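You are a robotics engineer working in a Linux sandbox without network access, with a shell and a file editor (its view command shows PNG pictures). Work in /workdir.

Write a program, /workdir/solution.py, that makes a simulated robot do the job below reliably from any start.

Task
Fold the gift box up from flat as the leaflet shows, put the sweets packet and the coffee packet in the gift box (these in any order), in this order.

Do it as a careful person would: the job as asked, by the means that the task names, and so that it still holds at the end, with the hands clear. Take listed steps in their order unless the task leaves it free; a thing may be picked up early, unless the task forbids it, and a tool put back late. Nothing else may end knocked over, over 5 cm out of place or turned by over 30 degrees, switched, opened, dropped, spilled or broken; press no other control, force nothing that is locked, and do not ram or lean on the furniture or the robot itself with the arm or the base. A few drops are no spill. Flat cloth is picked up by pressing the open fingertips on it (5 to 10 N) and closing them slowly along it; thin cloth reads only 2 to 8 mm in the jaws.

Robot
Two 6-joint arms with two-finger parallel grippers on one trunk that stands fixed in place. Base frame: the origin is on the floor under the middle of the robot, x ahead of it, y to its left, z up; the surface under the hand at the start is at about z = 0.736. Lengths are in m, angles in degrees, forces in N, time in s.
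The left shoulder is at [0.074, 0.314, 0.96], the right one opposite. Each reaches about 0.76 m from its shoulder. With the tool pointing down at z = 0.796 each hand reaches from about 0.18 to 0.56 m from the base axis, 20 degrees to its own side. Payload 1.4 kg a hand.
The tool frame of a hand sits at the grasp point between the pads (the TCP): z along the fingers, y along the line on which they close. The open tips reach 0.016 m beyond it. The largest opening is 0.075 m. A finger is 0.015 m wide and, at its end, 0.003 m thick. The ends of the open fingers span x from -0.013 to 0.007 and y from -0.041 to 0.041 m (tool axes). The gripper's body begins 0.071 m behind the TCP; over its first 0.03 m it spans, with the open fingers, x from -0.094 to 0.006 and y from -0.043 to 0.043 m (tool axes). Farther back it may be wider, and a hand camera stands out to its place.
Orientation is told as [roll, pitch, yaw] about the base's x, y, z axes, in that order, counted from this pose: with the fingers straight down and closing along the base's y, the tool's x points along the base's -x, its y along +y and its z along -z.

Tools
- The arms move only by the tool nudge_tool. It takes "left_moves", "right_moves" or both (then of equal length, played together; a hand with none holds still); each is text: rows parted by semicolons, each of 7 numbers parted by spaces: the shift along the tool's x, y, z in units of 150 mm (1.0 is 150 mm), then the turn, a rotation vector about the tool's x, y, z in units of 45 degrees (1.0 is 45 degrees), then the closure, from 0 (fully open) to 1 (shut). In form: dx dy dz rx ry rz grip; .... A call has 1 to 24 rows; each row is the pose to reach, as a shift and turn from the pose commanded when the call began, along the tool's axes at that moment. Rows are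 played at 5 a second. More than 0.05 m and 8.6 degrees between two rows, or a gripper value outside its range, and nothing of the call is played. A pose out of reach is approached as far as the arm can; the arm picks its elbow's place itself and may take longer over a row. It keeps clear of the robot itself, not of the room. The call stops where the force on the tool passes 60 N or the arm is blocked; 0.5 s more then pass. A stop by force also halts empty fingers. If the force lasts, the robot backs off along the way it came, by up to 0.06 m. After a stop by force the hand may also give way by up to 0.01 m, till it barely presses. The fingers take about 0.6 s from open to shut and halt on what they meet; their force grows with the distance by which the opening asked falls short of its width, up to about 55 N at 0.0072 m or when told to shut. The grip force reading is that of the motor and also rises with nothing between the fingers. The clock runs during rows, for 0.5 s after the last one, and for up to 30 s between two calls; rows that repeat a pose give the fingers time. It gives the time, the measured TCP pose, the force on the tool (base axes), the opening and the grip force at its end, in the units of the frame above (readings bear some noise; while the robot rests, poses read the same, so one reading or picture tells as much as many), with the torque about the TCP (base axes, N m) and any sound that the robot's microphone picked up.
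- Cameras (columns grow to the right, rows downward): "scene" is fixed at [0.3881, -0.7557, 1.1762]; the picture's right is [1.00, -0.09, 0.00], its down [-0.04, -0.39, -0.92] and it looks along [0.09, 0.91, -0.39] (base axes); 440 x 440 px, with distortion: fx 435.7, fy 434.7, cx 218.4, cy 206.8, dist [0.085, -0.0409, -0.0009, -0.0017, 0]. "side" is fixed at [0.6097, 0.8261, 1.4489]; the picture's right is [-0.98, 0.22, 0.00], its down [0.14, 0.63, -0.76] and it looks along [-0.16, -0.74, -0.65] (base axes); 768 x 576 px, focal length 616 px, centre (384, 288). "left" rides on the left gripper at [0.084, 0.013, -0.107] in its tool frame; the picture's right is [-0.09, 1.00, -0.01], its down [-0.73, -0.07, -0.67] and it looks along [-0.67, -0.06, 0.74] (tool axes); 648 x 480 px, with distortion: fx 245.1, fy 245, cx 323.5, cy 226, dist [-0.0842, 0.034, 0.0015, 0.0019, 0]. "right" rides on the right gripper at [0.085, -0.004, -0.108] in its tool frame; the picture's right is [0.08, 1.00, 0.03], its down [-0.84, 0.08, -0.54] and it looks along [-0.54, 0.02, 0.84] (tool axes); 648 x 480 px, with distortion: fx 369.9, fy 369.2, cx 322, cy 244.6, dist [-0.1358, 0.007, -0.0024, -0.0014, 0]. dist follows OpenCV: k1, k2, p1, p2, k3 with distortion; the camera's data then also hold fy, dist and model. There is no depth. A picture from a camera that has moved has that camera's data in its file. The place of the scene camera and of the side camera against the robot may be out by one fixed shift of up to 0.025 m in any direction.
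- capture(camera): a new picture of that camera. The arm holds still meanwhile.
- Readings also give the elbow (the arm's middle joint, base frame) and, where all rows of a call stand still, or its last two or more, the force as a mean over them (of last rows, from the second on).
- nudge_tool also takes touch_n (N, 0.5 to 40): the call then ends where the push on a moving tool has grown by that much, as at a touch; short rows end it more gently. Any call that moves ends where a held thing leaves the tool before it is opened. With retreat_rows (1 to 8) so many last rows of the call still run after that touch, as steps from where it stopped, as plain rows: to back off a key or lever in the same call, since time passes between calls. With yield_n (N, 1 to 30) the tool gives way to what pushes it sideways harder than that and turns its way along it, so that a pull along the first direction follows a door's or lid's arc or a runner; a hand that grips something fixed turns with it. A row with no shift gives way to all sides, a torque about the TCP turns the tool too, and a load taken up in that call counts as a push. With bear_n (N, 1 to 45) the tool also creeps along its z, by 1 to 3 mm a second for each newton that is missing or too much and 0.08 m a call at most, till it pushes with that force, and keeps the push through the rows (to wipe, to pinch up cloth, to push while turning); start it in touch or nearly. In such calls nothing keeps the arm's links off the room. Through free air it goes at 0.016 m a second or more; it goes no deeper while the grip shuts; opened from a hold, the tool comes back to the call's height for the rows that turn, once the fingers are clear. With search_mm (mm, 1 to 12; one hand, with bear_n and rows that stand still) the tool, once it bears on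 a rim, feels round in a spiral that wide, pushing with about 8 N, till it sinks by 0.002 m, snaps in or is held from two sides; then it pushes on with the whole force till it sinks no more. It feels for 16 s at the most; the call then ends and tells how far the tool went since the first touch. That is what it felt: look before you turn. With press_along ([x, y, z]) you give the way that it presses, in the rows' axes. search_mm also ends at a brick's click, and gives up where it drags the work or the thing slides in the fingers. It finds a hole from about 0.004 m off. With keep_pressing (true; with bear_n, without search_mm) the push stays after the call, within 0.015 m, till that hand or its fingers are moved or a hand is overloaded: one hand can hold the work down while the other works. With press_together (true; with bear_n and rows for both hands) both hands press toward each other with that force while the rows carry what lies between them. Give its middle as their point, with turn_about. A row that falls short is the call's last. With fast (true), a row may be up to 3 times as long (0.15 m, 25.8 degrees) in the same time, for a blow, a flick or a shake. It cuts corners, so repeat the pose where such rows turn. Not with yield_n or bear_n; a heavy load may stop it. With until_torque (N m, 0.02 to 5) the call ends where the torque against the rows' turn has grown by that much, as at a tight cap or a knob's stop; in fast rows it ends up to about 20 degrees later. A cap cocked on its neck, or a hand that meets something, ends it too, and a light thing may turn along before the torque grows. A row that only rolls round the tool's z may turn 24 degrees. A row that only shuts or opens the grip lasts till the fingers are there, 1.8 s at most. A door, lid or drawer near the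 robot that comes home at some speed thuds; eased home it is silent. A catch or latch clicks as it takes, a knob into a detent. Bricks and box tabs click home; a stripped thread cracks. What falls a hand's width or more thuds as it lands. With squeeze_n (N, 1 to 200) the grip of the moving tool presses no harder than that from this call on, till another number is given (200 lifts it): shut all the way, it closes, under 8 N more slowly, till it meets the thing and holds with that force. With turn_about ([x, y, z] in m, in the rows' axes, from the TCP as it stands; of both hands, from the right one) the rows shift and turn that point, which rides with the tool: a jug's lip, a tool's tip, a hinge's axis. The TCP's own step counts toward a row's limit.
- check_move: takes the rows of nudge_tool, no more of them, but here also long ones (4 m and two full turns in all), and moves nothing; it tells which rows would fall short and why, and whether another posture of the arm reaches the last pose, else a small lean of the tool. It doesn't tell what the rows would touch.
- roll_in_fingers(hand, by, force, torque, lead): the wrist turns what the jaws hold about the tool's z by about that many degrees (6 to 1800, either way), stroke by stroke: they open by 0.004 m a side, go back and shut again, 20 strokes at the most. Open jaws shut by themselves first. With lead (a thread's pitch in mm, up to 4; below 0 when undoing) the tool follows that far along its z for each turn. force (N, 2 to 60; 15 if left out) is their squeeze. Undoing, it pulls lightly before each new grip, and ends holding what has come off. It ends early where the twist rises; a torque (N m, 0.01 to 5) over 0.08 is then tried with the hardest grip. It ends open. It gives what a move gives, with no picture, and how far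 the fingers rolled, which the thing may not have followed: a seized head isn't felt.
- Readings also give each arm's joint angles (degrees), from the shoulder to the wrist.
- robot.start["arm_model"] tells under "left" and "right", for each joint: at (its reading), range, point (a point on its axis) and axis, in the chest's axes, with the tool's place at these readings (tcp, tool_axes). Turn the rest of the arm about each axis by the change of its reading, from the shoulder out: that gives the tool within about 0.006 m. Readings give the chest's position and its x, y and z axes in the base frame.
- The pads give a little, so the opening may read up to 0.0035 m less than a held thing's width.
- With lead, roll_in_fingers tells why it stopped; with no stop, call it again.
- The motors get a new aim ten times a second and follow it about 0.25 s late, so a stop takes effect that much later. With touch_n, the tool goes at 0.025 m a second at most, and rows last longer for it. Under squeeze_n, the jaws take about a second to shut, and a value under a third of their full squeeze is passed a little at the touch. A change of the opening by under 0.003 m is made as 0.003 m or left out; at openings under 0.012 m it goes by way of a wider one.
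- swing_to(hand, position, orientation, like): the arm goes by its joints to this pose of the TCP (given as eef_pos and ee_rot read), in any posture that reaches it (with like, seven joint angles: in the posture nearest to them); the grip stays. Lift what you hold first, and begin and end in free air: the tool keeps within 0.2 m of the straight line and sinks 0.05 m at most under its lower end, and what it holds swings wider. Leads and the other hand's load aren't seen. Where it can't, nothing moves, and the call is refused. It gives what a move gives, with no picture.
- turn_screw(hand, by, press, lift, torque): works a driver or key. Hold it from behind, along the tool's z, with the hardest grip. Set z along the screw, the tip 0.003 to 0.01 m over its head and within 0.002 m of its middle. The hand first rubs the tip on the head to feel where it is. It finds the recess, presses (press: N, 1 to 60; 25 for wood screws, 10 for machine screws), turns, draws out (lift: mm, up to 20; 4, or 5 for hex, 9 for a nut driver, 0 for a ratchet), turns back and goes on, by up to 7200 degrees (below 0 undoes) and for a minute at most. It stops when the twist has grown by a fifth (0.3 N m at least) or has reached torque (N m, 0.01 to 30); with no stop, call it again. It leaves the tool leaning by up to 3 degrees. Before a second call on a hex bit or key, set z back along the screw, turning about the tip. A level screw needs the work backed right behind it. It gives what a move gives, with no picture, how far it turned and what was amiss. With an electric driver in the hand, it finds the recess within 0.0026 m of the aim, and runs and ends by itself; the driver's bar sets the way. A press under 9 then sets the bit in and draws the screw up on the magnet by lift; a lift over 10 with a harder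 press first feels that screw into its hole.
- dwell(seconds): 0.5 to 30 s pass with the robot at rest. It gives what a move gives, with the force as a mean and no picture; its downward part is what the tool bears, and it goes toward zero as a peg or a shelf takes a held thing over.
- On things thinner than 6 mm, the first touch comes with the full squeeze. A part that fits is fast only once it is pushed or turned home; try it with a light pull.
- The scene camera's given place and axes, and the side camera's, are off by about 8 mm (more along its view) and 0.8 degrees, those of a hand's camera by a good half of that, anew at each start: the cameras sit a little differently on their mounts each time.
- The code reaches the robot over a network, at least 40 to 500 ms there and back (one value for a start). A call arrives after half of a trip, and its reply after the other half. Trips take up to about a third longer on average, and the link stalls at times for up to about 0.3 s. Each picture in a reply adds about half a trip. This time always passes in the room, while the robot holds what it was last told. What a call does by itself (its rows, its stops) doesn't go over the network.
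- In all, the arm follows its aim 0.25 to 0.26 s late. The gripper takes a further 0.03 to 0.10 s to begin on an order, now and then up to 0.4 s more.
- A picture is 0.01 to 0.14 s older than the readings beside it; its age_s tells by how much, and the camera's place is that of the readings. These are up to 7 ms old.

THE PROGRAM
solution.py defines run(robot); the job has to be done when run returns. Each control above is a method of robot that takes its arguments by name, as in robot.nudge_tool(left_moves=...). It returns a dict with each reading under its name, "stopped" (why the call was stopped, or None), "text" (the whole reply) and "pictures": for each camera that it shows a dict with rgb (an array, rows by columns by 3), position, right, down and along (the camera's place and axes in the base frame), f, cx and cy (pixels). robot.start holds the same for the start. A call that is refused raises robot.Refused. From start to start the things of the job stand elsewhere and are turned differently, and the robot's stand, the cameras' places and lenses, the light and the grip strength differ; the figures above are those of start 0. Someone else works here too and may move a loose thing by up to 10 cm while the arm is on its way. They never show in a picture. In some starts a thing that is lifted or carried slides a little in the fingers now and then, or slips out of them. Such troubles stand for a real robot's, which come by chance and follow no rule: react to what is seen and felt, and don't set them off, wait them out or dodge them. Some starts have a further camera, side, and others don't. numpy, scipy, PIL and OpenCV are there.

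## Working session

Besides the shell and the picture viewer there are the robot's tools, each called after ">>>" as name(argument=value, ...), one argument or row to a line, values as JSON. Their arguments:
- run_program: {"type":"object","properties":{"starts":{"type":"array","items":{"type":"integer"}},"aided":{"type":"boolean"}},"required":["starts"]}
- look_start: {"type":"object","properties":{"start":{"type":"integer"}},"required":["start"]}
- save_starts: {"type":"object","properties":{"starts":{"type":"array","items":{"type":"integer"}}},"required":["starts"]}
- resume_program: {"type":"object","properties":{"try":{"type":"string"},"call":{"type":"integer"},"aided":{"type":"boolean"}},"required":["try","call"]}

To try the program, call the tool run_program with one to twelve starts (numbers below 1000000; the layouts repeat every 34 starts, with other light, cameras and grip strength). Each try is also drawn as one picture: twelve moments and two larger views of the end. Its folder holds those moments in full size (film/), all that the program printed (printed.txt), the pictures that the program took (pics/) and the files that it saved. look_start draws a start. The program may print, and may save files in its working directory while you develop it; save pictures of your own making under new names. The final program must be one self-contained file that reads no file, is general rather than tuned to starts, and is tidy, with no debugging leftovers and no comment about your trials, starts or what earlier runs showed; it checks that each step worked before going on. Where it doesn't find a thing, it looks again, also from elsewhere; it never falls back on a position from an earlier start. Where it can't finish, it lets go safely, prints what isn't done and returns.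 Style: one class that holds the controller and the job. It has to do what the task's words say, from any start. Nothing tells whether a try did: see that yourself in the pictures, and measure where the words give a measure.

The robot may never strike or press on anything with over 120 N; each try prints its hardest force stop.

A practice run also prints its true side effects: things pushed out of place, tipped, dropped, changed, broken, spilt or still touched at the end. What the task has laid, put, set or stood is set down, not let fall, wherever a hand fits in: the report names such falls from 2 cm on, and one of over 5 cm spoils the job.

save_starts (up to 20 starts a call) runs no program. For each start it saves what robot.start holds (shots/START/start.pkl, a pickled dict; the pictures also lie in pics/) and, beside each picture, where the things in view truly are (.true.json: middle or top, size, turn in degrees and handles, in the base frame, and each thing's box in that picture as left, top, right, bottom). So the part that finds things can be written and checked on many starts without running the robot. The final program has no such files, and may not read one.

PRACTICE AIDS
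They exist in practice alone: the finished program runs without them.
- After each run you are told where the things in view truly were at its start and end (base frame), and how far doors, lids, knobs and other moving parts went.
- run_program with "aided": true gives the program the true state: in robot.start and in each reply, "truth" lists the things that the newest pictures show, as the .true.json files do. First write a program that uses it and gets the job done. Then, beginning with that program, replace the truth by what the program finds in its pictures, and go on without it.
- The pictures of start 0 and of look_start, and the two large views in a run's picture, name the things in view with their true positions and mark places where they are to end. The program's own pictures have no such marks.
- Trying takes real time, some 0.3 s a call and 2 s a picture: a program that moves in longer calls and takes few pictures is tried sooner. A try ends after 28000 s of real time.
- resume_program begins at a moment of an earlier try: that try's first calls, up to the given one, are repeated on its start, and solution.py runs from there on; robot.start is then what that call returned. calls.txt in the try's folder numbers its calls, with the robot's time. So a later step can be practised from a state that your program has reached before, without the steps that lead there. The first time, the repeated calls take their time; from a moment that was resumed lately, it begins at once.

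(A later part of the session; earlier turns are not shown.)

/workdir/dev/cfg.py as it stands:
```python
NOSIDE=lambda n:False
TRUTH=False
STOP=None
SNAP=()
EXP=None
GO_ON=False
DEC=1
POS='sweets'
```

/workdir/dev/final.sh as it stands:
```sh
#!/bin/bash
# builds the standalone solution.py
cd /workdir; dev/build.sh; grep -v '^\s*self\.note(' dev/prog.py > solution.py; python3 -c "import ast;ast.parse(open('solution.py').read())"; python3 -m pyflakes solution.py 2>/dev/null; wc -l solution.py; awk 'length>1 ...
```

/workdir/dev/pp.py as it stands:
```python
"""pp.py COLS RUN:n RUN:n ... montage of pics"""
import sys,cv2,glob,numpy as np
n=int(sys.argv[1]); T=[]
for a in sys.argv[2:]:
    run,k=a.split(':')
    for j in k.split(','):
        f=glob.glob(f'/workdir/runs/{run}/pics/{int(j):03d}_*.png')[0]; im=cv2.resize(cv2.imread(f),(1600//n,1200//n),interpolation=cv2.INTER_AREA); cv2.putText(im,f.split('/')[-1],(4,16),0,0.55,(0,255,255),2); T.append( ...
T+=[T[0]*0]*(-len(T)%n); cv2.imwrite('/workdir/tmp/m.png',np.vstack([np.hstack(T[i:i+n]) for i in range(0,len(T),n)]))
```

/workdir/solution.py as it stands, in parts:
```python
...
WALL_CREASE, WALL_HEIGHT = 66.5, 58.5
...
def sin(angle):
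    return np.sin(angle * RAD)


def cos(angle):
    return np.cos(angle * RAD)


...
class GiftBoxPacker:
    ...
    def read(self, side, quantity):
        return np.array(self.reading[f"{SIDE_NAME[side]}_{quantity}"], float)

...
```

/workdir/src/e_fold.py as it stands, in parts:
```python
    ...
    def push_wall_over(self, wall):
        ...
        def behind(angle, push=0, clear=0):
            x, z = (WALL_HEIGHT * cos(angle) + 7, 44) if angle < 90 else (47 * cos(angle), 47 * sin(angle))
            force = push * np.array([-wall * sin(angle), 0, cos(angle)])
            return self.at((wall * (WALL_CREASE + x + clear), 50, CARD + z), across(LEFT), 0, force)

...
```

```bash
cd /workdir && python dev/pp.py 3 147_start196:341,359,360,370,371,383,394,395,419
```

```text
(no output)
```

View /workdir/tmp/m.png

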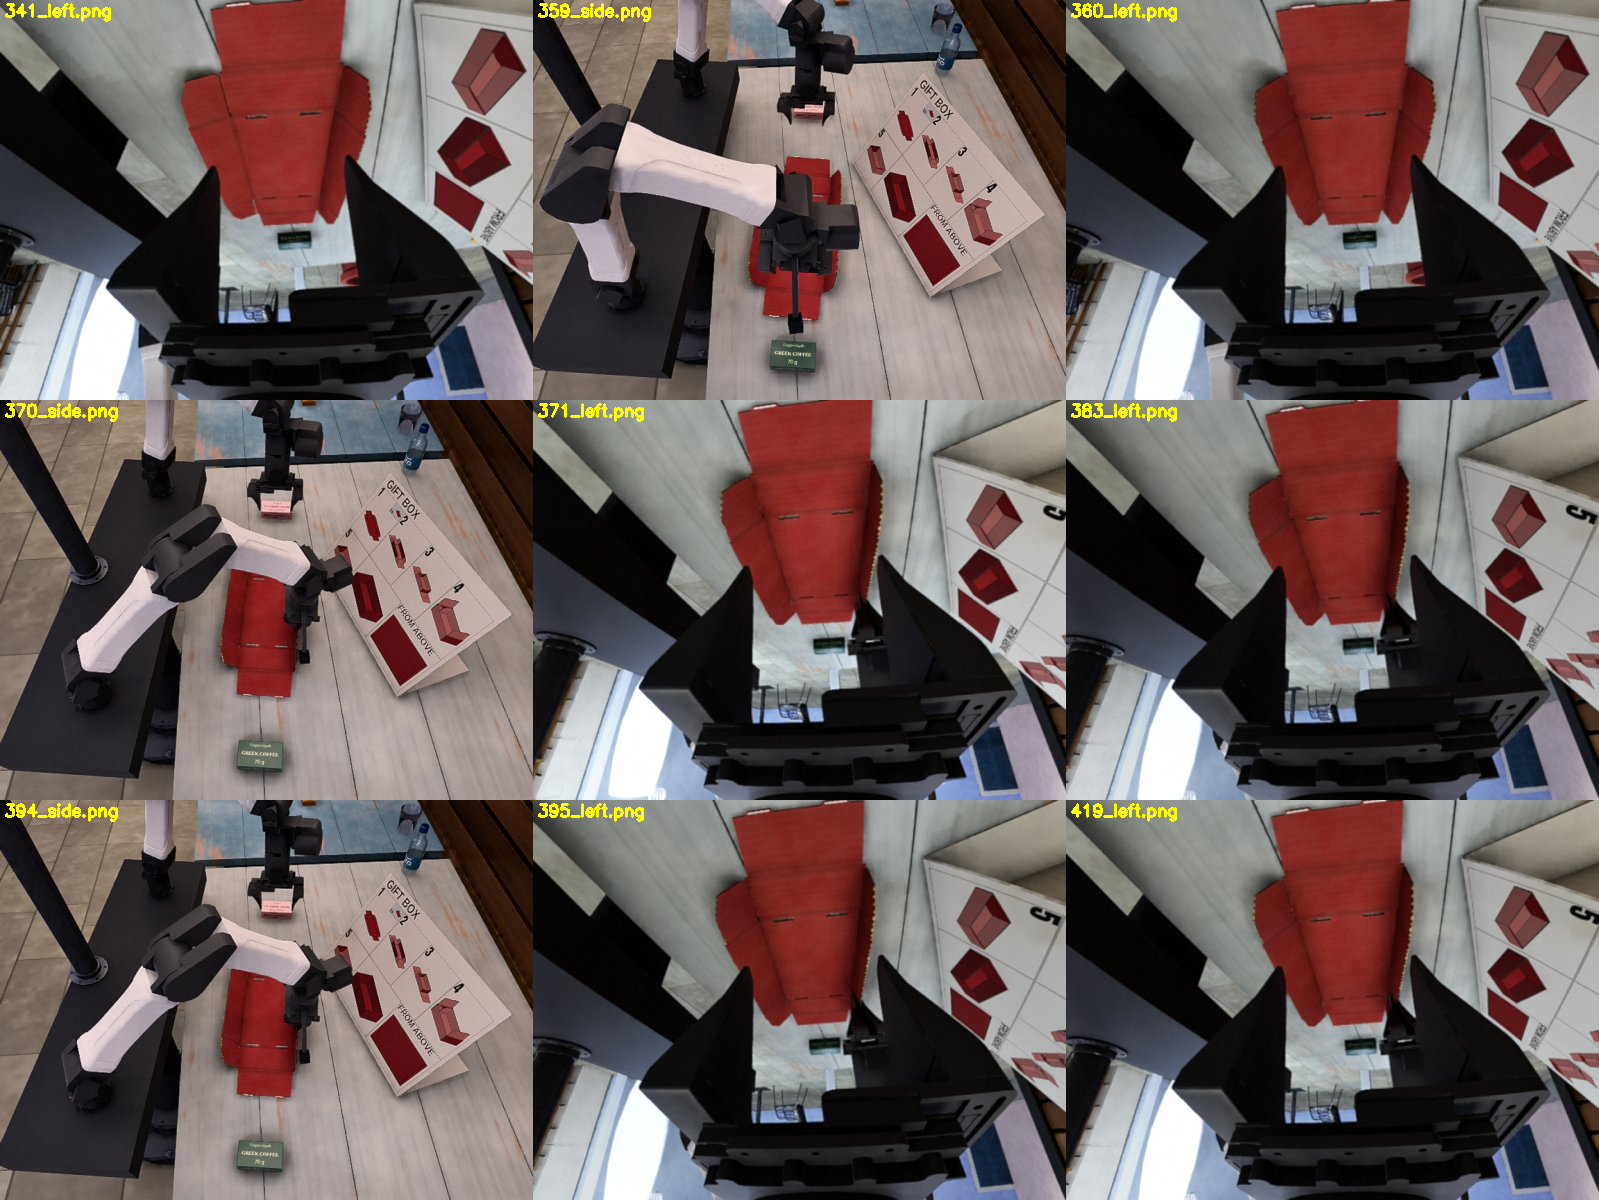

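```bash
cd /workdir && cat src/c_sight.py
```

```text
    # ---------------------------------------------------------------- the estimate

    def table(self):
        return self.state[SLOT["table"]][0]

    def angle(self, *crease):
        return self.state[SLOT[crease]][0]

    def place(self):
        """The x, y and yaw of the box."""
        return self.state[SLOT["box"]]

    def on_table(self, place):
        return pose((place[0], place[1], self.table()), rot(place[2] * Z))

    def assume(self, name, value, spread):
        """Replaces what is known of a quantity."""
        slot = SLOT[name]
        self.state[slot] = value
        self.covariance[slot] = self.covariance[:, slot] = 0
        self.covariance[slot, slot] = np.square(spread)

    def doubt(self, creases, likely, possible):
        """Notes that some creases have been worked on: the next look tries all their possible angles."""
        if not self.is_locked(creases[0]):
            self.doubts[tuple(creases)] = possible
            for crease, angle in zip(creases, likely):
                self.assume(crease, angle, 30)

    def is_locked(self, crease):
        """The tabs of an end hold its own creases, and those of the long walls."""
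        return bool(self.locked) if crease[0] == "wall" else crease[-1] in self.locked

    def note_locked(self, side):
        self.locked.add(side)
        self.doubts = {creases: angles for creases, angles in self.doubts.items() if not self.is_locked(creases[0])}
        for crease in filter(self.is_locked, CREASES):
            self.assume(crease, {"top": 83, "inner": 96}.get(crease[0], 89), 1)

    def panel_frames(self):
        """The frame of each panel, and the twists by which the estimated quantities move it."""
        box = self.on_table(self.place())
        twists = np.zeros((len(self.state), 6))
        twists[SLOT["box"]] = slide_twists(X), slide_twists(Y), turn_twists(box[:3, 3], Z)
        twists[SLOT["table"]] = slide_twists(Z)
        found = {"floor": (box, twists)}
        for name, panel in list(PANELS.items())[1:]:
            frame, twists = found[panel.parent][0], found[panel.parent][1].copy()
            twists[SLOT[name]] = turn_twists(carry(frame, panel.point), frame[:3, :3] @ panel.axis)
            found[name] = frame @ hinged(panel.point, panel.axis * self.angle(*name)), twists
        return [np.array(part) for part in zip(*found.values())]

    def camera(self, view):
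        """The true frame of a view's camera, and the twists by which the estimated quantities move it."""
        frame, twists = view.frame, np.zeros((len(self.state), 6))
        if view.name in SIDES:
            joints = view.joints + self.offsets(view.name) + self.state[SLOT["play", view.name]]
            tool, joint_twists = self.forward(view.name, joints)
            frame = tool @ self.arms[view.name].camera
            twists[SLOT["offsets", view.name]] = twists[SLOT["play", view.name]] = joint_twists
        shift, turn = self.state[SLOT["mount", view.name]].reshape(2, 3)
        frame = frame @ pose(shift, rot(turn))
        axes = frame[:3, :3].T
        twists[SLOT["mount", view.name]] = *slide_twists(axes), *turn_twists(frame[:3, 3], axes)
        return frame, twists

    def update(self, prior, findings, reach):
        """One robust least-squares step from the prior state; gives the covariance that goes with it."""
        slopes, errors, spreads = (np.concatenate([getattr(finding, name) for finding in findings])
                                   for name in ("slopes", "errors", "spreads"))
        weighted = slopes.T / (spreads ** 2 * (1 + (errors / (reach / 4 + spreads / 4)) ** 2))
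        known = np.linalg.inv(self.covariance)
        covariance = np.linalg.inv(known + weighted @ slopes)
        self.state += covariance @ (weighted @ errors - known @ (self.state - prior))
        return (covariance + covariance.T) / 2

    # ---------------------------------------------------------------- pictures

    def capture(self, name):
        camera = SIDE_NAME.get(name, name)
        return self.view(name, self.listen(self.robot.capture(camera=camera))["pictures"][camera])

    def view(self, name, picture):
        """The lens and place of a picture, and maps of its colours relative to the grey of the table."""
        view = SimpleNamespace(
            name=name, tips=None, distortion=picture.get("dist", np.zeros(5)),
            focal=np.array([picture["f"], picture.get("fy", picture["f"])]),
            centre=np.array([picture["cx"], picture["cy"]]),
            frame=pose_from_axes(picture["position"], [picture[axis] for axis in ("right", "down", "along")]))
        if name in SIDES:
            tool = view.frame @ inverse(self.arms[name].camera)
            view.joints = self.backward(name, tool, self.read_joints(name), 0)[0]
        rgb = cv2.GaussianBlur(np.float32(picture["rgb"]), (0, 0), 0.7)
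        if name not in SIDES:
            self.black_out_arms(view, rgb)
        grid = np.array([list(product(range(300, 600, 10), range(-450, 450, 10), [self.table()]))])
        greys = sample(rgb, project(view, self.camera(view)[0], grid))[0]
        greys = greys[(greys[:, 0] < 1.35 * greys[:, 1]) & (greys[:, 1] > 45)]
        if len(greys) > 60:
            self.whites[name] = np.median(greys[greys[:, 1] > 0.6 * np.percentile(greys[:, 1], 80)], axis=0)
        red, green, blue = np.moveaxis(rgb / self.whites.get(name, 150), -1, 0)
        view.light = np.maximum(red, green)
        view.chroma = red - green
        view.tones = np.log(green + 0.15), 4.5 * np.log((red + 0.15) / (blue + 0.15))
        redness = view.chroma / (red + green + 0.12)
        blueness = (blue - green) / (blue + green + 0.12)
        lit = view.light > 0.3

        def evidence(mask):
            return np.float32(np.where(mask, 1, -1 * lit))

        def patches(mask):
            return cv2.morphologyEx(np.uint8(mask), cv2.MORPH_CLOSE, disc(2))

        rosy = (blueness > -2.4 * redness ** 2 - 0.01) & (blueness < 1.4 * redness) & (red > 0.4)
        washed_out = (red > 1.18) & (redness > 0) & (redness + blueness > 0)
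        pink = rosy & (redness > 0.055) & (redness < 0.3)
        maybe_pink = (rosy & (redness > 0.033) | washed_out) & (redness < 0.37)
        bottle_green = (redness < -0.015) & (blueness < 0.04) & (redness + blueness < -0.06)
        view.colours = {"box": evidence(redness > 0.29),
                        "sweets": (evidence(patches(pink)) + evidence(patches(maybe_pink))) / 2,
                        "coffee": evidence(patches(bottle_green))}
        around = disc(4 if name in SIDES else 2)
        closed = cv2.morphologyEx(redness, cv2.MORPH_CLOSE, around)
        brighter = cv2.morphologyEx(green, cv2.MORPH_TOPHAT, around) / (green + 0.05)
        view.cuts = np.minimum((closed - redness) / (np.abs(closed) + 0.05), brighter) * (closed > 0.29)
        if name in SIDES and self.table_edge is None:
            view.tips = self.find_fingertips(view)
        return view

    def black_out_arms(self, view, rgb):
        """Darkens the arms' links in a fixed camera's picture, so that they do not pass for table."""
        camera = self.camera(view)[0]
        for side in SIDES:
            tool, (_, shoulder, elbow, wrist, *_), axes = self.skeleton(side, self.read_joints(side))
            forearm = elbow + FOREARM_OFFSET * np.cross(unit(wrist - elbow), axes[2])
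            links = np.linspace((shoulder, forearm, wrist), (elbow, wrist, carry(tool, -80 * Z)), 12)
            for point in np.vstack(links[1:-1]):
                radius = 42 * view.focal[0] / max(100, carry(inverse(camera), point)[2])
                cv2.circle(rgb, np.int32(project(view, camera, point)).tolist(), int(radius), 0, -1)

    def find_fingertips(self, view):
        """The pixels of the two dark, open fingertips in a hand's picture."""
        mount = self.arms[view.name].camera
        size = int(view.focal[0] * 0.14)
        tips = []
        for left, top in np.int32(project(view, mount, TIP_CORNERS) - size):
            window = view.light[max(top, 0):top + 3 * size, max(left, 0):left + 2 * size]
            if window.shape != (3 * size, 2 * size):
                return None
            dark, bright = np.percentile(window[2 * size:], 15), np.percentile(window[:size // 2], 30)
            mask = cv2.morphologyEx(np.uint8(window < (dark + bright) / 2), cv2.MORPH_OPEN, np.ones((3, 3)))
            count, labels, stats, _ = cv2.connectedComponentsWithStats(mask)
            if count < 2 or bright < dark + 0.25:
                return None
            rows, columns = np.nonzero(labels == 1 + stats[1:, cv2.CC_STAT_AREA].argmax())
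            if rows.min() < 3:
                return None
            tips.append((left + columns[rows <= rows.min() + 2].mean(), top + rows.min() - 0.5))
        return np.array(tips)

    @staticmethod
    def point_finding(view, camera, points, pixels, twists, spread):
        """How far some points lie from the pixels at which they were seen."""
        shown = project(view, camera, points)
        slopes = np.stack([project(view, camera, points + axis) - shown for axis in (X, Y, Z)], -1).reshape(-1, 3)
        good = (length(slopes) > 0) & (length(slopes) < 100) & (pixels.ravel() > -1000)
        return SimpleNamespace(slopes=(wrenches(np.repeat(points, 2, axis=0), unit(slopes)) @ twists.T)[good],
                               errors=(pixels - shown).ravel()[good] / length(slopes[good]),
                               spreads=np.full(good.sum(), spread))

    def fingertip_finding(self, view):
        camera, twists = self.camera(view)
        slot = SLOT["mount", view.name]
        shift, turn = self.state[slot].reshape(2, 3)
        tool = camera @ inverse(self.arms[view.name].camera @ pose(shift, rot(turn)))
        twists[np.setdiff1d(range(len(twists)), slot)] = 0
        return self.point_finding(view, camera, carry(tool, TIP_CORNERS), view.tips, -twists, 1.5)

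    def edge_finding(self, view, reach, skipped=()):
        """How far the visible rims of the box lie from the picture's edges.

        Against the table a rim shows as a step out of the red, against other card as the light line
        of its cut edge.
        """
        frames, twists = self.panel_frames()
        camera, camera_twists = self.camera(view)
        eye = camera[:3, 3]
        turns = frames[RIM.panel, :3, :3]
        points = np.einsum("nij,nj->ni", turns, RIM.place) + frames[RIM.panel, :3, 3]
        along, normal, sight = np.einsum("nij,nj->ni", turns, RIM.along), turns[:, :, 2], unit(eye - points)
        front = np.sign(np.sum(normal * sight, axis=1, keepdims=True))
        outward = unit(np.cross(along, sight)) * front
        distance = length(eye - points)
        beside = points + outward * np.maximum(4.5, 3 * distance / view.focal[0])[:, None]
        backed = np.isfinite(self.first_hit(frames, eye, beside))
        cut_shows = RIM.cut & (np.sum(np.cross(along, normal) * sight, axis=1) > 0.3)
        trusted = np.array([not set(panel.creases) & set(skipped) for panel in PANELS.values()])
        used = (self.first_hit(frames, eye, points) > distance - 2.5) & (cut_shows | ~backed) & trusted[RIM.panel]
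        points = points + CARD / 2 * normal * front * ~backed[:, None]

        pixels = project(view, camera, points)
        direction = project(view, camera, points + outward) - pixels
        scale = np.clip(length(direction), 0.1, 5)
        span = int(min(2 * reach * scale.max(), 90)) + 3
        steps = np.arange(-span, span + 1) / 2

        def profile(image, shift=0):
            return sample(image, pixels[:, None] + unit(direction)[:, None] * (steps + shift)[:, None])

        colour = view.colours["box"]
        fall = (profile(view.chroma, -1) - profile(view.chroma, 1)) / (np.abs(profile(view.chroma, -3)) + 0.05)
        fall *= (profile(colour, -3) > 0.5) & (profile(colour, 3) < -0.5)
        share = np.abs(steps) / np.maximum(reach * scale, 1.5)[:, None]
        response = np.where(backed[:, None], profile(view.cuts), fall / 2) * (share <= 1) * (1 - 0.3 * share)
        found = used & (response.max(axis=1) > 0.1)
        in_sight = (np.abs(profile(colour, -3) * profile(colour, 3)) > 0.2)[:, span]
        missed = used & ~found & in_sight
        slopes = np.einsum("nk,nsk->ns", wrenches(points, outward)[found], twists[RIM.panel[found]] - camera_twists)
        return SimpleNamespace(slopes=slopes, errors=(steps[response.argmax(axis=1)] / scale)[found],
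                               spreads=3 * np.hypot(0.6 / scale[found], 0.7),
                               found=found.sum(), missed=np.where(backed, 0.3, 1)[missed].sum())

    @staticmethod
    def first_hit(frames, eye, points):
        """How far rays from an eye toward some points go until they meet a panel."""
        nearest, rays = np.full(len(points), np.inf), unit(points - eye)
        for frame, panel in zip(frames, PANELS.values()):
            start, ways = carry(inverse(frame), eye), rays @ frame[:3, :3]
            distance = (CARD / 2 - start[2]) / (ways[:, 2] + 1e-12)
            inward = np.cross(Z, np.roll(panel.corners, -1, axis=0) - panel.corners)
            inside = ((start + ways * distance[:, None]) @ inward.T >= np.sum(panel.corners * inward, axis=1)).all(1)
            nearest = np.where(inside & (distance > 0), np.minimum(nearest, distance), nearest)
        return nearest

    def match(self, views, colour, solids, guess, span, turn_span, cell=4):
        """The place near a guess at which a thing best covers its colour, and how well (1 for each view)."""
        extent = length(np.vstack(solids)).max()
        size, shifts = int((extent + 120) / cell), int(span / cell)
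        steps = np.arange(-size - shifts, size + shifts + 1) * cell
        grid = np.concatenate(np.meshgrid(guess[0] + steps, guess[1] + steps, self.table()), axis=-1)
        cameras = [self.camera(view)[0] for view in views]
        maps = [sample(view.colours[colour], project(view, camera, grid)) for view, camera in zip(views, cameras)]
        best, best_score = guess, -np.inf
        for yaw in guess[2] + np.linspace(-turn_span, turn_span, 2 * int(turn_span * RAD * extent / cell / 3.5) + 3):
            scores = 0
            for camera, evidence in zip(cameras, maps):
                eye, stencil = camera[:3, 3], np.zeros((2 * size + 1,) * 2, np.float32)
                for solid in solids:
                    rays = carry(self.on_table((*guess[:2], yaw)), solid) - eye
                    shadow = eye + rays * (self.table() - eye[2]) / np.minimum(rays[:, 2:], -20)
                    corners = np.int32(((shadow[:, :2] - guess[:2]) / cell + size) * 16)
                    cv2.fillConvexPoly(stencil, cv2.convexHull(corners), 1, shift=4)
                stencil = 2 * stencil - cv2.dilate(stencil, disc(extent / 7 / cell))
                scores = scores + cv2.matchTemplate(evidence, stencil / np.abs(stencil).sum(), cv2.TM_CCORR)
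            _, score, _, cells = cv2.minMaxLoc(scores)
            if score > best_score:
                best, best_score = np.r_[guess[:2] + (np.array(cells) - shifts) * cell, yaw], score
        return best, best_score

    def match_box(self, views, span, turn_span):
        frames = self.panel_frames()[0]
        solids = [carry(inverse(frames[0]) @ frame, panel.corners) for frame, panel in zip(frames, PANELS.values())]
        return self.match(views, "box", solids, self.place(), span, turn_span)

    def locate_box(self, span=120, turn_span=24, aligning=False):
        """Fits the estimate to the newest views, and tells what share of the box's rims they show.

        While the cameras are still being aligned, each view is first searched by itself.
        """
        for side in SIDES:
            self.assume(("play", side), 0, FIRST_SPREAD[SLOT["play", side]])
        for crease in CREASES:
            self.covariance[SLOT[crease], SLOT[crease]] += 9 * (self.angle(*crease) > 3 and not self.is_locked(crease))
        self.assume("box", self.match_box(self.views, span, turn_span)[0], (50, 50, 20))
        prior = self.state.copy()

        def refine(reach, skipped=()):
            edges = [self.edge_finding(view, reach, skipped) for view in self.views]
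            tips = [self.fingertip_finding(view) for view in self.views if view.tips is not None]
            return self.update(prior, edges + tips, reach)

        def tally(slot=None, angles=None):
            if slot is not None:
                self.state[slot] = angles
            edges = [self.edge_finding(view, 3) for view in self.views]
            return np.sum([(finding.found, finding.missed) for finding in edges], axis=0)

        if aligning:
            self.update(prior, [self.outline_finding(view) for view in self.views], 200)
            for reach in (24, 18, 14):
                refine(reach)
        for reach in (10, 7):
            refine(reach, sum(self.doubts, ()))
        for creases, possible in self.doubts.items():
            slot = np.concatenate([SLOT[crease] for crease in creases])
            self.state[slot] = prior[slot] = max(possible, key=lambda angles: tally(slot, angles) @ (1, -1))
        self.doubts = {}
        self.covariance = [refine(reach) for reach in (6, 4, 3)][-1]
        found, missed = tally()
        return found / (found + missed + 10)

    def outline_finding(self, view):
        """How far the blank lies from where one view alone shows it."""
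        seen, score = self.match_box([view], 100, 10)
        camera, camera_twists = self.camera(view)
        frames, twists = self.panel_frames()
        corners = PANELS["floor"].corners
        return self.point_finding(view, camera, carry(frames[0], corners),
                                  project(view, camera, carry(self.on_table(seen), corners)),
                                  twists[0] - camera_twists, 4 if score > 0.3 else 100)

    def locate_table_edge(self, nearest, farthest):
        """Finds the line along the table across which its colour changes most: how clearly, its x, its slope."""
        xs, ys = np.meshgrid(np.arange(nearest - 4, farthest + 4, 2), np.arange(-500, 500, 8))
        lines = []
        for slope in np.arange(-0.22, 0.22, 0.01):
            grid, scores = np.dstack([xs + slope * ys, ys, np.full(xs.shape, self.table())]), 0
            for view in self.views:
                pixels = project(view, self.camera(view)[0], grid)
                tones = np.dstack([cv2.medianBlur(sample(tone, pixels), 5) for tone in view.tones])
                table, no_card = sample(view.colours["box"] < 0, pixels), sample(view.colours["box"] < 1, pixels)
                step = np.clip(length(tones[:, 4:] - tones[:, :-4]) - 0.1, 0, 0.3)
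                scores = scores + np.mean(step * table[:, 4:] * no_card[:, :-4], axis=0)
            scores = np.convolve(scores, np.ones(3) / 3, "same")
            lines.append((scores.max(), xs[0, 2 + scores.argmax()], slope))
        return max(lines)

    def locate_packet(self, name, views, guess, span, upright=False):
        """Where the views show a packet best, and how well."""
        solids = [packet_points(name, upright)]
        rough = self.match(views, name, solids, np.array(guess, float), span, 90)[0]
        closer = self.match(views, name, solids, rough, 24, 90, cell=2)[0]
        return self.match(views, name, solids, closer, 6, 9, cell=1)
```

```bash
cd /workdir && python - <<'EOF'
p='src/e_fold.py'
s=open(p).read()
old='''            x, z = (WALL_HEIGHT * cos(angle) + 7, 44) if angle < 90 else (47 * cos(angle), 47 * sin(angle))
'''
new='''            under_edge = WALL_HEIGHT * cos(angle) + 7, WALL_HEIGHT * sin(angle) - 14
            x, z = under_edge if angle < 90 else (47 * cos(angle), 47 * sin(angle))
'''
if old in s:
    open(p,'w').write(s.replace(old,new))
print(new in open(p).read())
EOF
sed -i "s/^STOP=.*/STOP='raise_walls'/" dev/cfg.py; dev/build.sh; cp dev/sol_dev.py solution.py; cat dev/cfg.py dev/res.py dev/lg.sh
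```

```text
True
NOSIDE=lambda n:False
TRUTH=False
STOP='raise_walls'
SNAP=()
EXP=None
GO_ON=False
DEC=1
POS='sweets'
"""res.py RUN K: prepare resuming from snapshot K"""
import sys,pickle; sys.path.insert(0,'/workdir/dev')
run,k=sys.argv[1],int(sys.argv[2]); f=open(f'/workdir/runs/{run}/states.pkl','rb'); S=pickle.load(f)
if isinstance(S,list): S=S[k][1]
else:
    for _ in range(k): S=pickle.load(f)
pickle.dump(S,open('/workdir/tmp/state.pkl','wb')); t=S['reading']['time']
L=[l.split() for l in open(f'/workdir/runs/{run}/calls.txt') if l[0].isdigit()]
print('time',t,[l for l in L if abs(float(l[1])-t)<0.35 and 'capture' not in l])
#!/bin/bash
# lg.sh [side to drop]: last run's log, short
cd /workdir; d=$(ls -d runs/[0-9]* | tail -1); grep -v '^ALL\|^STRIDES\|^cams\|^resumed' $d/log.txt | sed -E "s/ ${1:-R}\[[^]]*\]//g; s/!! stopped in (row [0-9]+).*left the tool.*/LT \1/" | cut -c1-170
```

>>> run_program(
  starts=[196],
  aided=true,
)

```text
start 196: the program ran to its end; ended at 521 s after 334 calls; force stops 0; side effects: giftbox back is still touched; picture: runs/148_start196/film.png
truly, at the start (base frame, m): gift box middle [0.365, -0.008, 0.737], turned -106.0 degrees; sweets packet middle [0.428, 0.265, 0.749], turned 166.0 degrees; gift box inside top [0.369, -0.009, 0.738], turned -106.0 degrees; coffee packet middle [0.432, -0.356, 0.751], turned -33.0 degrees; gift box left front ear middle [0.312, 0.147, 0.737], turned to 0.0 degrees (shut 90.0, open 0.0); gift box left outer wall middle [0.403, 0.124, 0.737], turned to 0.0 degrees (shut 90.0, open 0.0); gift box front wall middle [0.273, 0.018, 0.737], turned to 0.0 degrees (shut 90.0, open 0.0); gift box left wall top middle [0.412, 0.155, 0.737], turned to 0.0 degrees (shut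 90.0, open 0.0); gift box left inner wall middle [0.421, 0.186, 0.737], turned to 0.0 degrees (shut 90.0, open 0.0); gift box left back ear middle [0.493, 0.095, 0.737], turned to 0.0 degrees (shut 90.0, open 0.0); gift box back wall middle [0.457, -0.035, 0.737], turned to 0.0 degrees (shut 90.0, open 0.0); gift box right front ear middle [0.237, -0.111, 0.737], turned to 0.0 degrees (shut 90.0, open 0.0); gift box right outer wall middle [0.327, -0.14, 0.737], turned to 0.0 degrees (shut 90.0, open 0.0); gift box right wall top middle [0.318, -0.171, 0.737], turned to 0.0 degrees (shut 90.0, open 0.0); gift box right back ear middle [0.418, -0.164, 0.737], turned to 0.0 degrees (shut 90.0, open 0.0); gift box right inner wall middle [0.309, -0.202, 0.737], turned to 0.0 degrees (shut 90.0, open 0.0)
truly, at the end (base frame, m): gift box middle [0.386, -0.008, 0.737], turned -91.0 degrees; sweets packet middle [0.385, 0.359, 0.749], turned 180.0 degrees; gift box inside top [0.39, -0.009, 0.738], turned -91.0 degrees; coffee packet middle [0.387, -0.37, 0.751], turned 0.0 degrees; gift box back wall middle [0.454, -0.009, 0.766], turned to 87.6 degrees (shut 90.0, open 0.0); gift box right back ear middle [0.452, -0.144, 0.764], turned to 0.0 degrees (shut 90.0, open 0.0); gift box right outer wall middle [0.385, -0.146, 0.737], turned to 0.0 degrees (shut 90.0, open 0.0); gift box right wall top middle [0.384, -0.178, 0.737], turned to 0.0 degrees (shut 90.0, open 0.0); gift box front wall middle [0.317, -0.008, 0.766], turned to 83.2 degrees (shut 90.0, open 0.0); gift box right front ear middle [0.313, -0.142, 0.764], turned to -3.6 degrees (shut 90.0, open 0.0); gift box right inner wall middle [0.384, -0.21, 0.737], turned to -0.0 degrees (shut 90.0, open 0.0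); gift box left back ear middle [0.456, 0.125, 0.764], turned to 0.1 degrees (shut 90.0, open 0.0); gift box left inner wall middle [0.389, 0.193, 0.737], turned to -0.0 degrees (shut 90.0, open 0.0); gift box left front ear middle [0.316, 0.127, 0.764], turned to -3.6 degrees (shut 90.0, open 0.0); gift box left wall top middle [0.389, 0.161, 0.737], turned to 0.0 degrees (shut 90.0, open 0.0); gift box left outer wall middle [0.388, 0.129, 0.737], turned to 0.0 degrees (shut 90.0, open 0.0)
truly, parts that move: gift box left front ear turns from 90 (shut) to 0 (open) degrees: 0 at the start, -16.7 to 0.1 on the way, -3.6 at the end; gift box left outer wall turns from 90 (shut) to 0 (open) degrees: 0 at the start, 0 to 1.8 on the way, 0 at the end; gift box front wall turns from 90 (shut) to 0 (open) degrees: 0 at the start, 0 to 144.2 on the way, 83.2 at the end; gift box left wall top turns from 90 (shut) to 0 (open) degrees: 0 at the start, 0 to 0 on the way, 0 at the end; gift box left inner wall turns from 90 (shut) to 0 (open) degrees: 0 at the start, 0 to 0 on the way, -0 at the end; gift box left back ear turns from 90 (shut) to 0 (open) degrees: 0 at the start, 0 to 0.1 on the way, 0.1 at the end; gift box back wall turns from 90 (shut) to 0 (open) degrees: 0 at the start, 0 to 113.3 on the way, 87.6 at the end; gift box right front ear turns from 90 (shut) to 0 (open) degrees: 0 at the start, -16.7 to 0.5 on the way, -3.6 at the end
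```

```bash
cd /workdir; dev/lg.sh '[LR]' | tail -64; sed -n '290,325p' runs/147_start196/calls.txt | tr '\n' ';'
```

```text
look19 278s q0.94 [372,-4,-17] W[0,1] err[4,6,0] z0
== 33 raising the long walls
  34[far 139 False] 278s m[0,0,0] W[0,2] |r [34,-108,-2] lag[0,1,2] F[7,0,1] w75 g0.1
  35[slid] 287s m[0,0,0] W[0,2] |r [129,-43,3] lag[-7,-1,-2] F[8,1,4] w75 g1.4
  36[tilt c-43] 289s m[0,0,0] W[0,2] |r [86,-46,-5] lag[1,1,6] F[13,5,36] w74 g0.0
  37[pre c-38] 291s m[0,0,0] W[0,2] |r [84,-46,-4] lag[4,0,4] F[9,3,30] w66 g13.6
  38[sq] 293s m[0,0,0] W[0,7] |r [47,-46,-4] lag[11,-3,9] F[18,2,40] w66 g12.9
  39[roll] 303s m[-1,1,0] W[0,33] |r [51,-45,-6] lag[7,-2,10] F[10,-1,32] w54 g23.1
look20 312s q0.93 [368,-4,-16] W[0,9] err[4,6,0] z0
== 40 raising the long walls
  41[far -65 False] 312s m[0,0,0] W[0,11] |r [38,-108,-2] lag[0,3,1] F[6,2,1] w75 g0.1
  42[slid] 321s m[0,0,0] W[0,11] |r [129,-44,3] lag[-8,1,-2] F[12,4,4] w75 g0.1
  43[tilt c-42] 323s m[0,0,0] W[0,11] |r [86,-48,-5] lag[1,3,6] F[13,5,37] w74 g0.0
  44[pre c-33] 324s m[0,0,0] W[0,12] |r [83,-48,-4] lag[5,2,5] F[8,3,29] w64 g12.3
  45[sq] 327s m[0,0,0] W[0,16] |r [48,-47,-4] lag[13,-1,8] F[18,2,40] w63 g14.3
  46[roll] 337s m[-1,0,0] W[0,44] |r [52,-46,-6] lag[8,-1,10] F[9,-1,34] w53 g24.3
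look21 346s q0.94 [367,-4,-16] W[0,19] err[4,5,0] z0
== 47 raising the long walls
  48[far -66 False] 346s m[0,0,0] W[0,21] |r [38,-107,-2] lag[-3,2,2] F[5,2,0] w75 g0.0
  49[down] 355s m[0,0,0] W[0,21] |r [97,-59,8] lag[-13,2,0] F[9,2,0] w64 g0.2
  50[sq] 357s m[1,-2,2] W[0,32] |r [103,-55,17] lag[-4,-4,-10] F[-2,-2,8] w26 g16.6
  51[up] 363s m[0,-3,0] W[0,80] |r [73,-60,41] lag[-1,0,1] F[9,3,0] w2 g26.1
  52[114] 368s m[-4,-4,0] W[0,113] |r [47,-61,39] lag[2,0,1] F[4,3,2] w2 g52.3
  53[drawn] 372s m[1,-1,-1] tilt1 W[2,88] |r [67,-59,43] lag[1,-1,0] F[-7,-3,1] w2 g51.7
look22 377s q0.93 [383,-53,-1] W[0,61] err[3,5,0] z0
== 54 raising the long walls
  55[near 96 False] 377s m[0,0,0] W[2,62] |l [4,109,1] lag[-1,3,-1] F[-7,3,-1] w75 g0.0
  56[slid] 387s m[3,0,-1] W[2,62] |l [-120,45,2] lag[-2,1,-2] F[-6,6,6] w75 g0.0
  57[tilt c-38] 389s m[3,0,-1] W[2,62] |l [-89,49,-6] lag[2,-4,6] F[-4,1,34] w75 g0.0
  58[pre c-46] 391s m[3,0,-1] W[2,62] |l [-88,45,0] lag[1,0,0] F[-3,1,27] w69 g11.1
  59[sq] 393s m[3,0,-1] W[7,62] |l [-55,50,-7] lag[-1,-5,10] F[-14,1,46] w67 g13.5
  60[roll] 403s m[4,0,-1] W[33,62] |l [-58,51,-10] lag[1,-7,12] F[-13,-5,42] w54 g24.0
look23 410s q0.93 [388,-53,-2] W[11,61] err[4,5,0] z0
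== 61 raising the long walls
  62[near -83 False] 410s m[0,0,0] W[11,62] |r [0,-108,-2] lag[-1,-2,2] F[7,-1,1] w75 g0.0
  63[slid] 422s m[3,1,1] W[11,62] |r [-118,-48,1] lag[-3,3,-2] F[-6,-4,6] w75 g0.4
  64[tilt c9] 424s m[4,1,1] W[11,62] |r [-87,-51,-3] lag[1,6,4] F[2,1,35] w74 g0.2
  65[pre c-38] 426s m[5,1,1] W[12,62] |r [-86,-46,1] lag[0,1,-1] F[-1,-1,25] w70 g9.8
  66[sq] 428s m[5,1,1] W[17,62] |r [-53,-51,-3] lag[-2,7,6] F[-12,2,45] w68 g12.8
  67[roll] 437s m[5,1,1] W[46,62] |r [-55,-51,-5] lag[-1,7,7] F[-7,6,41] w53 g24.7
look24 446s q0.93 [393,-52,-1] W[16,61] err[4,5,0] z0
== 68 raising the long walls
  69[near -88 False] 446s m[0,0,0] W[20,62] |r [1,-111,1] lag[-3,1,-1] F[0,1,-3] w75 g0.0
  70[slid] 458s m[0,0,0] W[20,62] |r [-122,-49,2] lag[3,3,-1] F[-8,-4,8] w75 g1.2
  71[tilt c-44] 460s m[0,0,0] W[20,62] |r [-89,-50,-2] lag[4,5,3] F[-6,0,33] w75 g0.1
  72[pre c-16] 462s m[0,0,0] W[33,62] |r [-86,-49,0] lag[1,4,1] F[-1,1,29] w63 g7.5
  73[sq] 464s m[0,0,0] W[56,62] |r [-49,-51,-4] lag[-13,7,8] F[-11,1,44] w46 g0.6
  74[roll] 474s m[0,0,0] W[84,62] |r [-43,-50,-6] lag[-18,8,10] F[-10,3,41] w45 g0.1
look25 482s q0.93 [393,-52,-1] W[44,61] err[4,5,0] z1
== 75 creasing the near wall
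  76[pinched] 491s m[-4,-3,1] W[46,86] |r [65,-59,31] lag[3,-1,3] F[9,2,-2] w2 g51.9
look26 496s q0.95 [389,-3,0] W[44,87] err[4,6,0] z1
  77[at98 f4] 504s m[6,-1,-2] tilt1 W[92,89] |l [-60,51,51] lag[1,-4,-1] F[-11,3,1] w0 g37.7
  78[at106 f5] 505s m[5,0,-2] W[99,88] |l [-53,51,49] lag[-1,-2,0] F[-10,3,2] w0 g37.2
  79[at118 f7] 506s m[7,0,-2] W[110,88] |l [-44,52,46] lag[-4,-2,0] F[-11,5,3] w0 g37.7
  80[at129 f8] 508s m[6,0,-2] W[123,88] |l [-35,52,42] lag[-5,-2,-1] F[-11,3,4] w0 g37.8
  81[at140 f9] 509s m[6,1,-2] W[136,88] |l [-28,52,35] lag[-4,-2,-1] F[-11,3,6] w0 g38.1
  82[at143 f10] 510s m[4,0,-2] W[140,88] |l [-27,52,33] lag[-1,-3,-5] F[-12,4,13] w0 g37.9
  83[at145 f12] 511s m[6,0,-2] W[141,88] |l [-25,52,31] lag[1,-2,-5] F[-11,3,14] w0 g37.5
  84[over] 514s m[5,1,-3] W[144,88] |l [-24,53,30] lag[0,-2,-4] F[-9,2,12] w0 g37.9
look27 520s q0.86 [389,-3,0] W[83,86] err[3,5,0] z0
== 85 end
DONE
time 520 real 632 cpu 23
290 424.7 s nudge_tool;291 426.8 s nudge_tool;292 428.8 s nudge_tool;293 430.3 s nudge_tool;294 432.5 s nudge_tool;295 438.0 s nudge_tool;296 442.4 s nudge_tool;297 444.6 s nudge_tool;298 445.8 s nudge_tool;299 446.9 s nudge_tool;300 448.3 s nudge_tool;301 451.2 s nudge_tool;302 451.3 s capture;303 451.5 s capture;304 451.7 s capture;305 451.9 s capture;306 456.0 s nudge_tool;307 458.9 s nudge_tool;308 460.7 s nudge_tool;309 462.7 s nudge_tool;310 464.7 s nudge_tool;311 466.3 s nudge_tool;312 468.3 s nudge_tool;313 473.8 s nudge_tool;314 478.2 s nudge_tool;315 480.4 s nudge_tool;316 481.7 s nudge_tool;317 482.7 s nudge_tool;318 484.1 s nudge_tool;319 487.0 s nudge_tool;320 487.1 s capture;321 487.2 s capture;322 487.4 s capture;323 487.6 s capture;324 490.9 s nudge_tool;325 492.1 s nudge_tool;
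```

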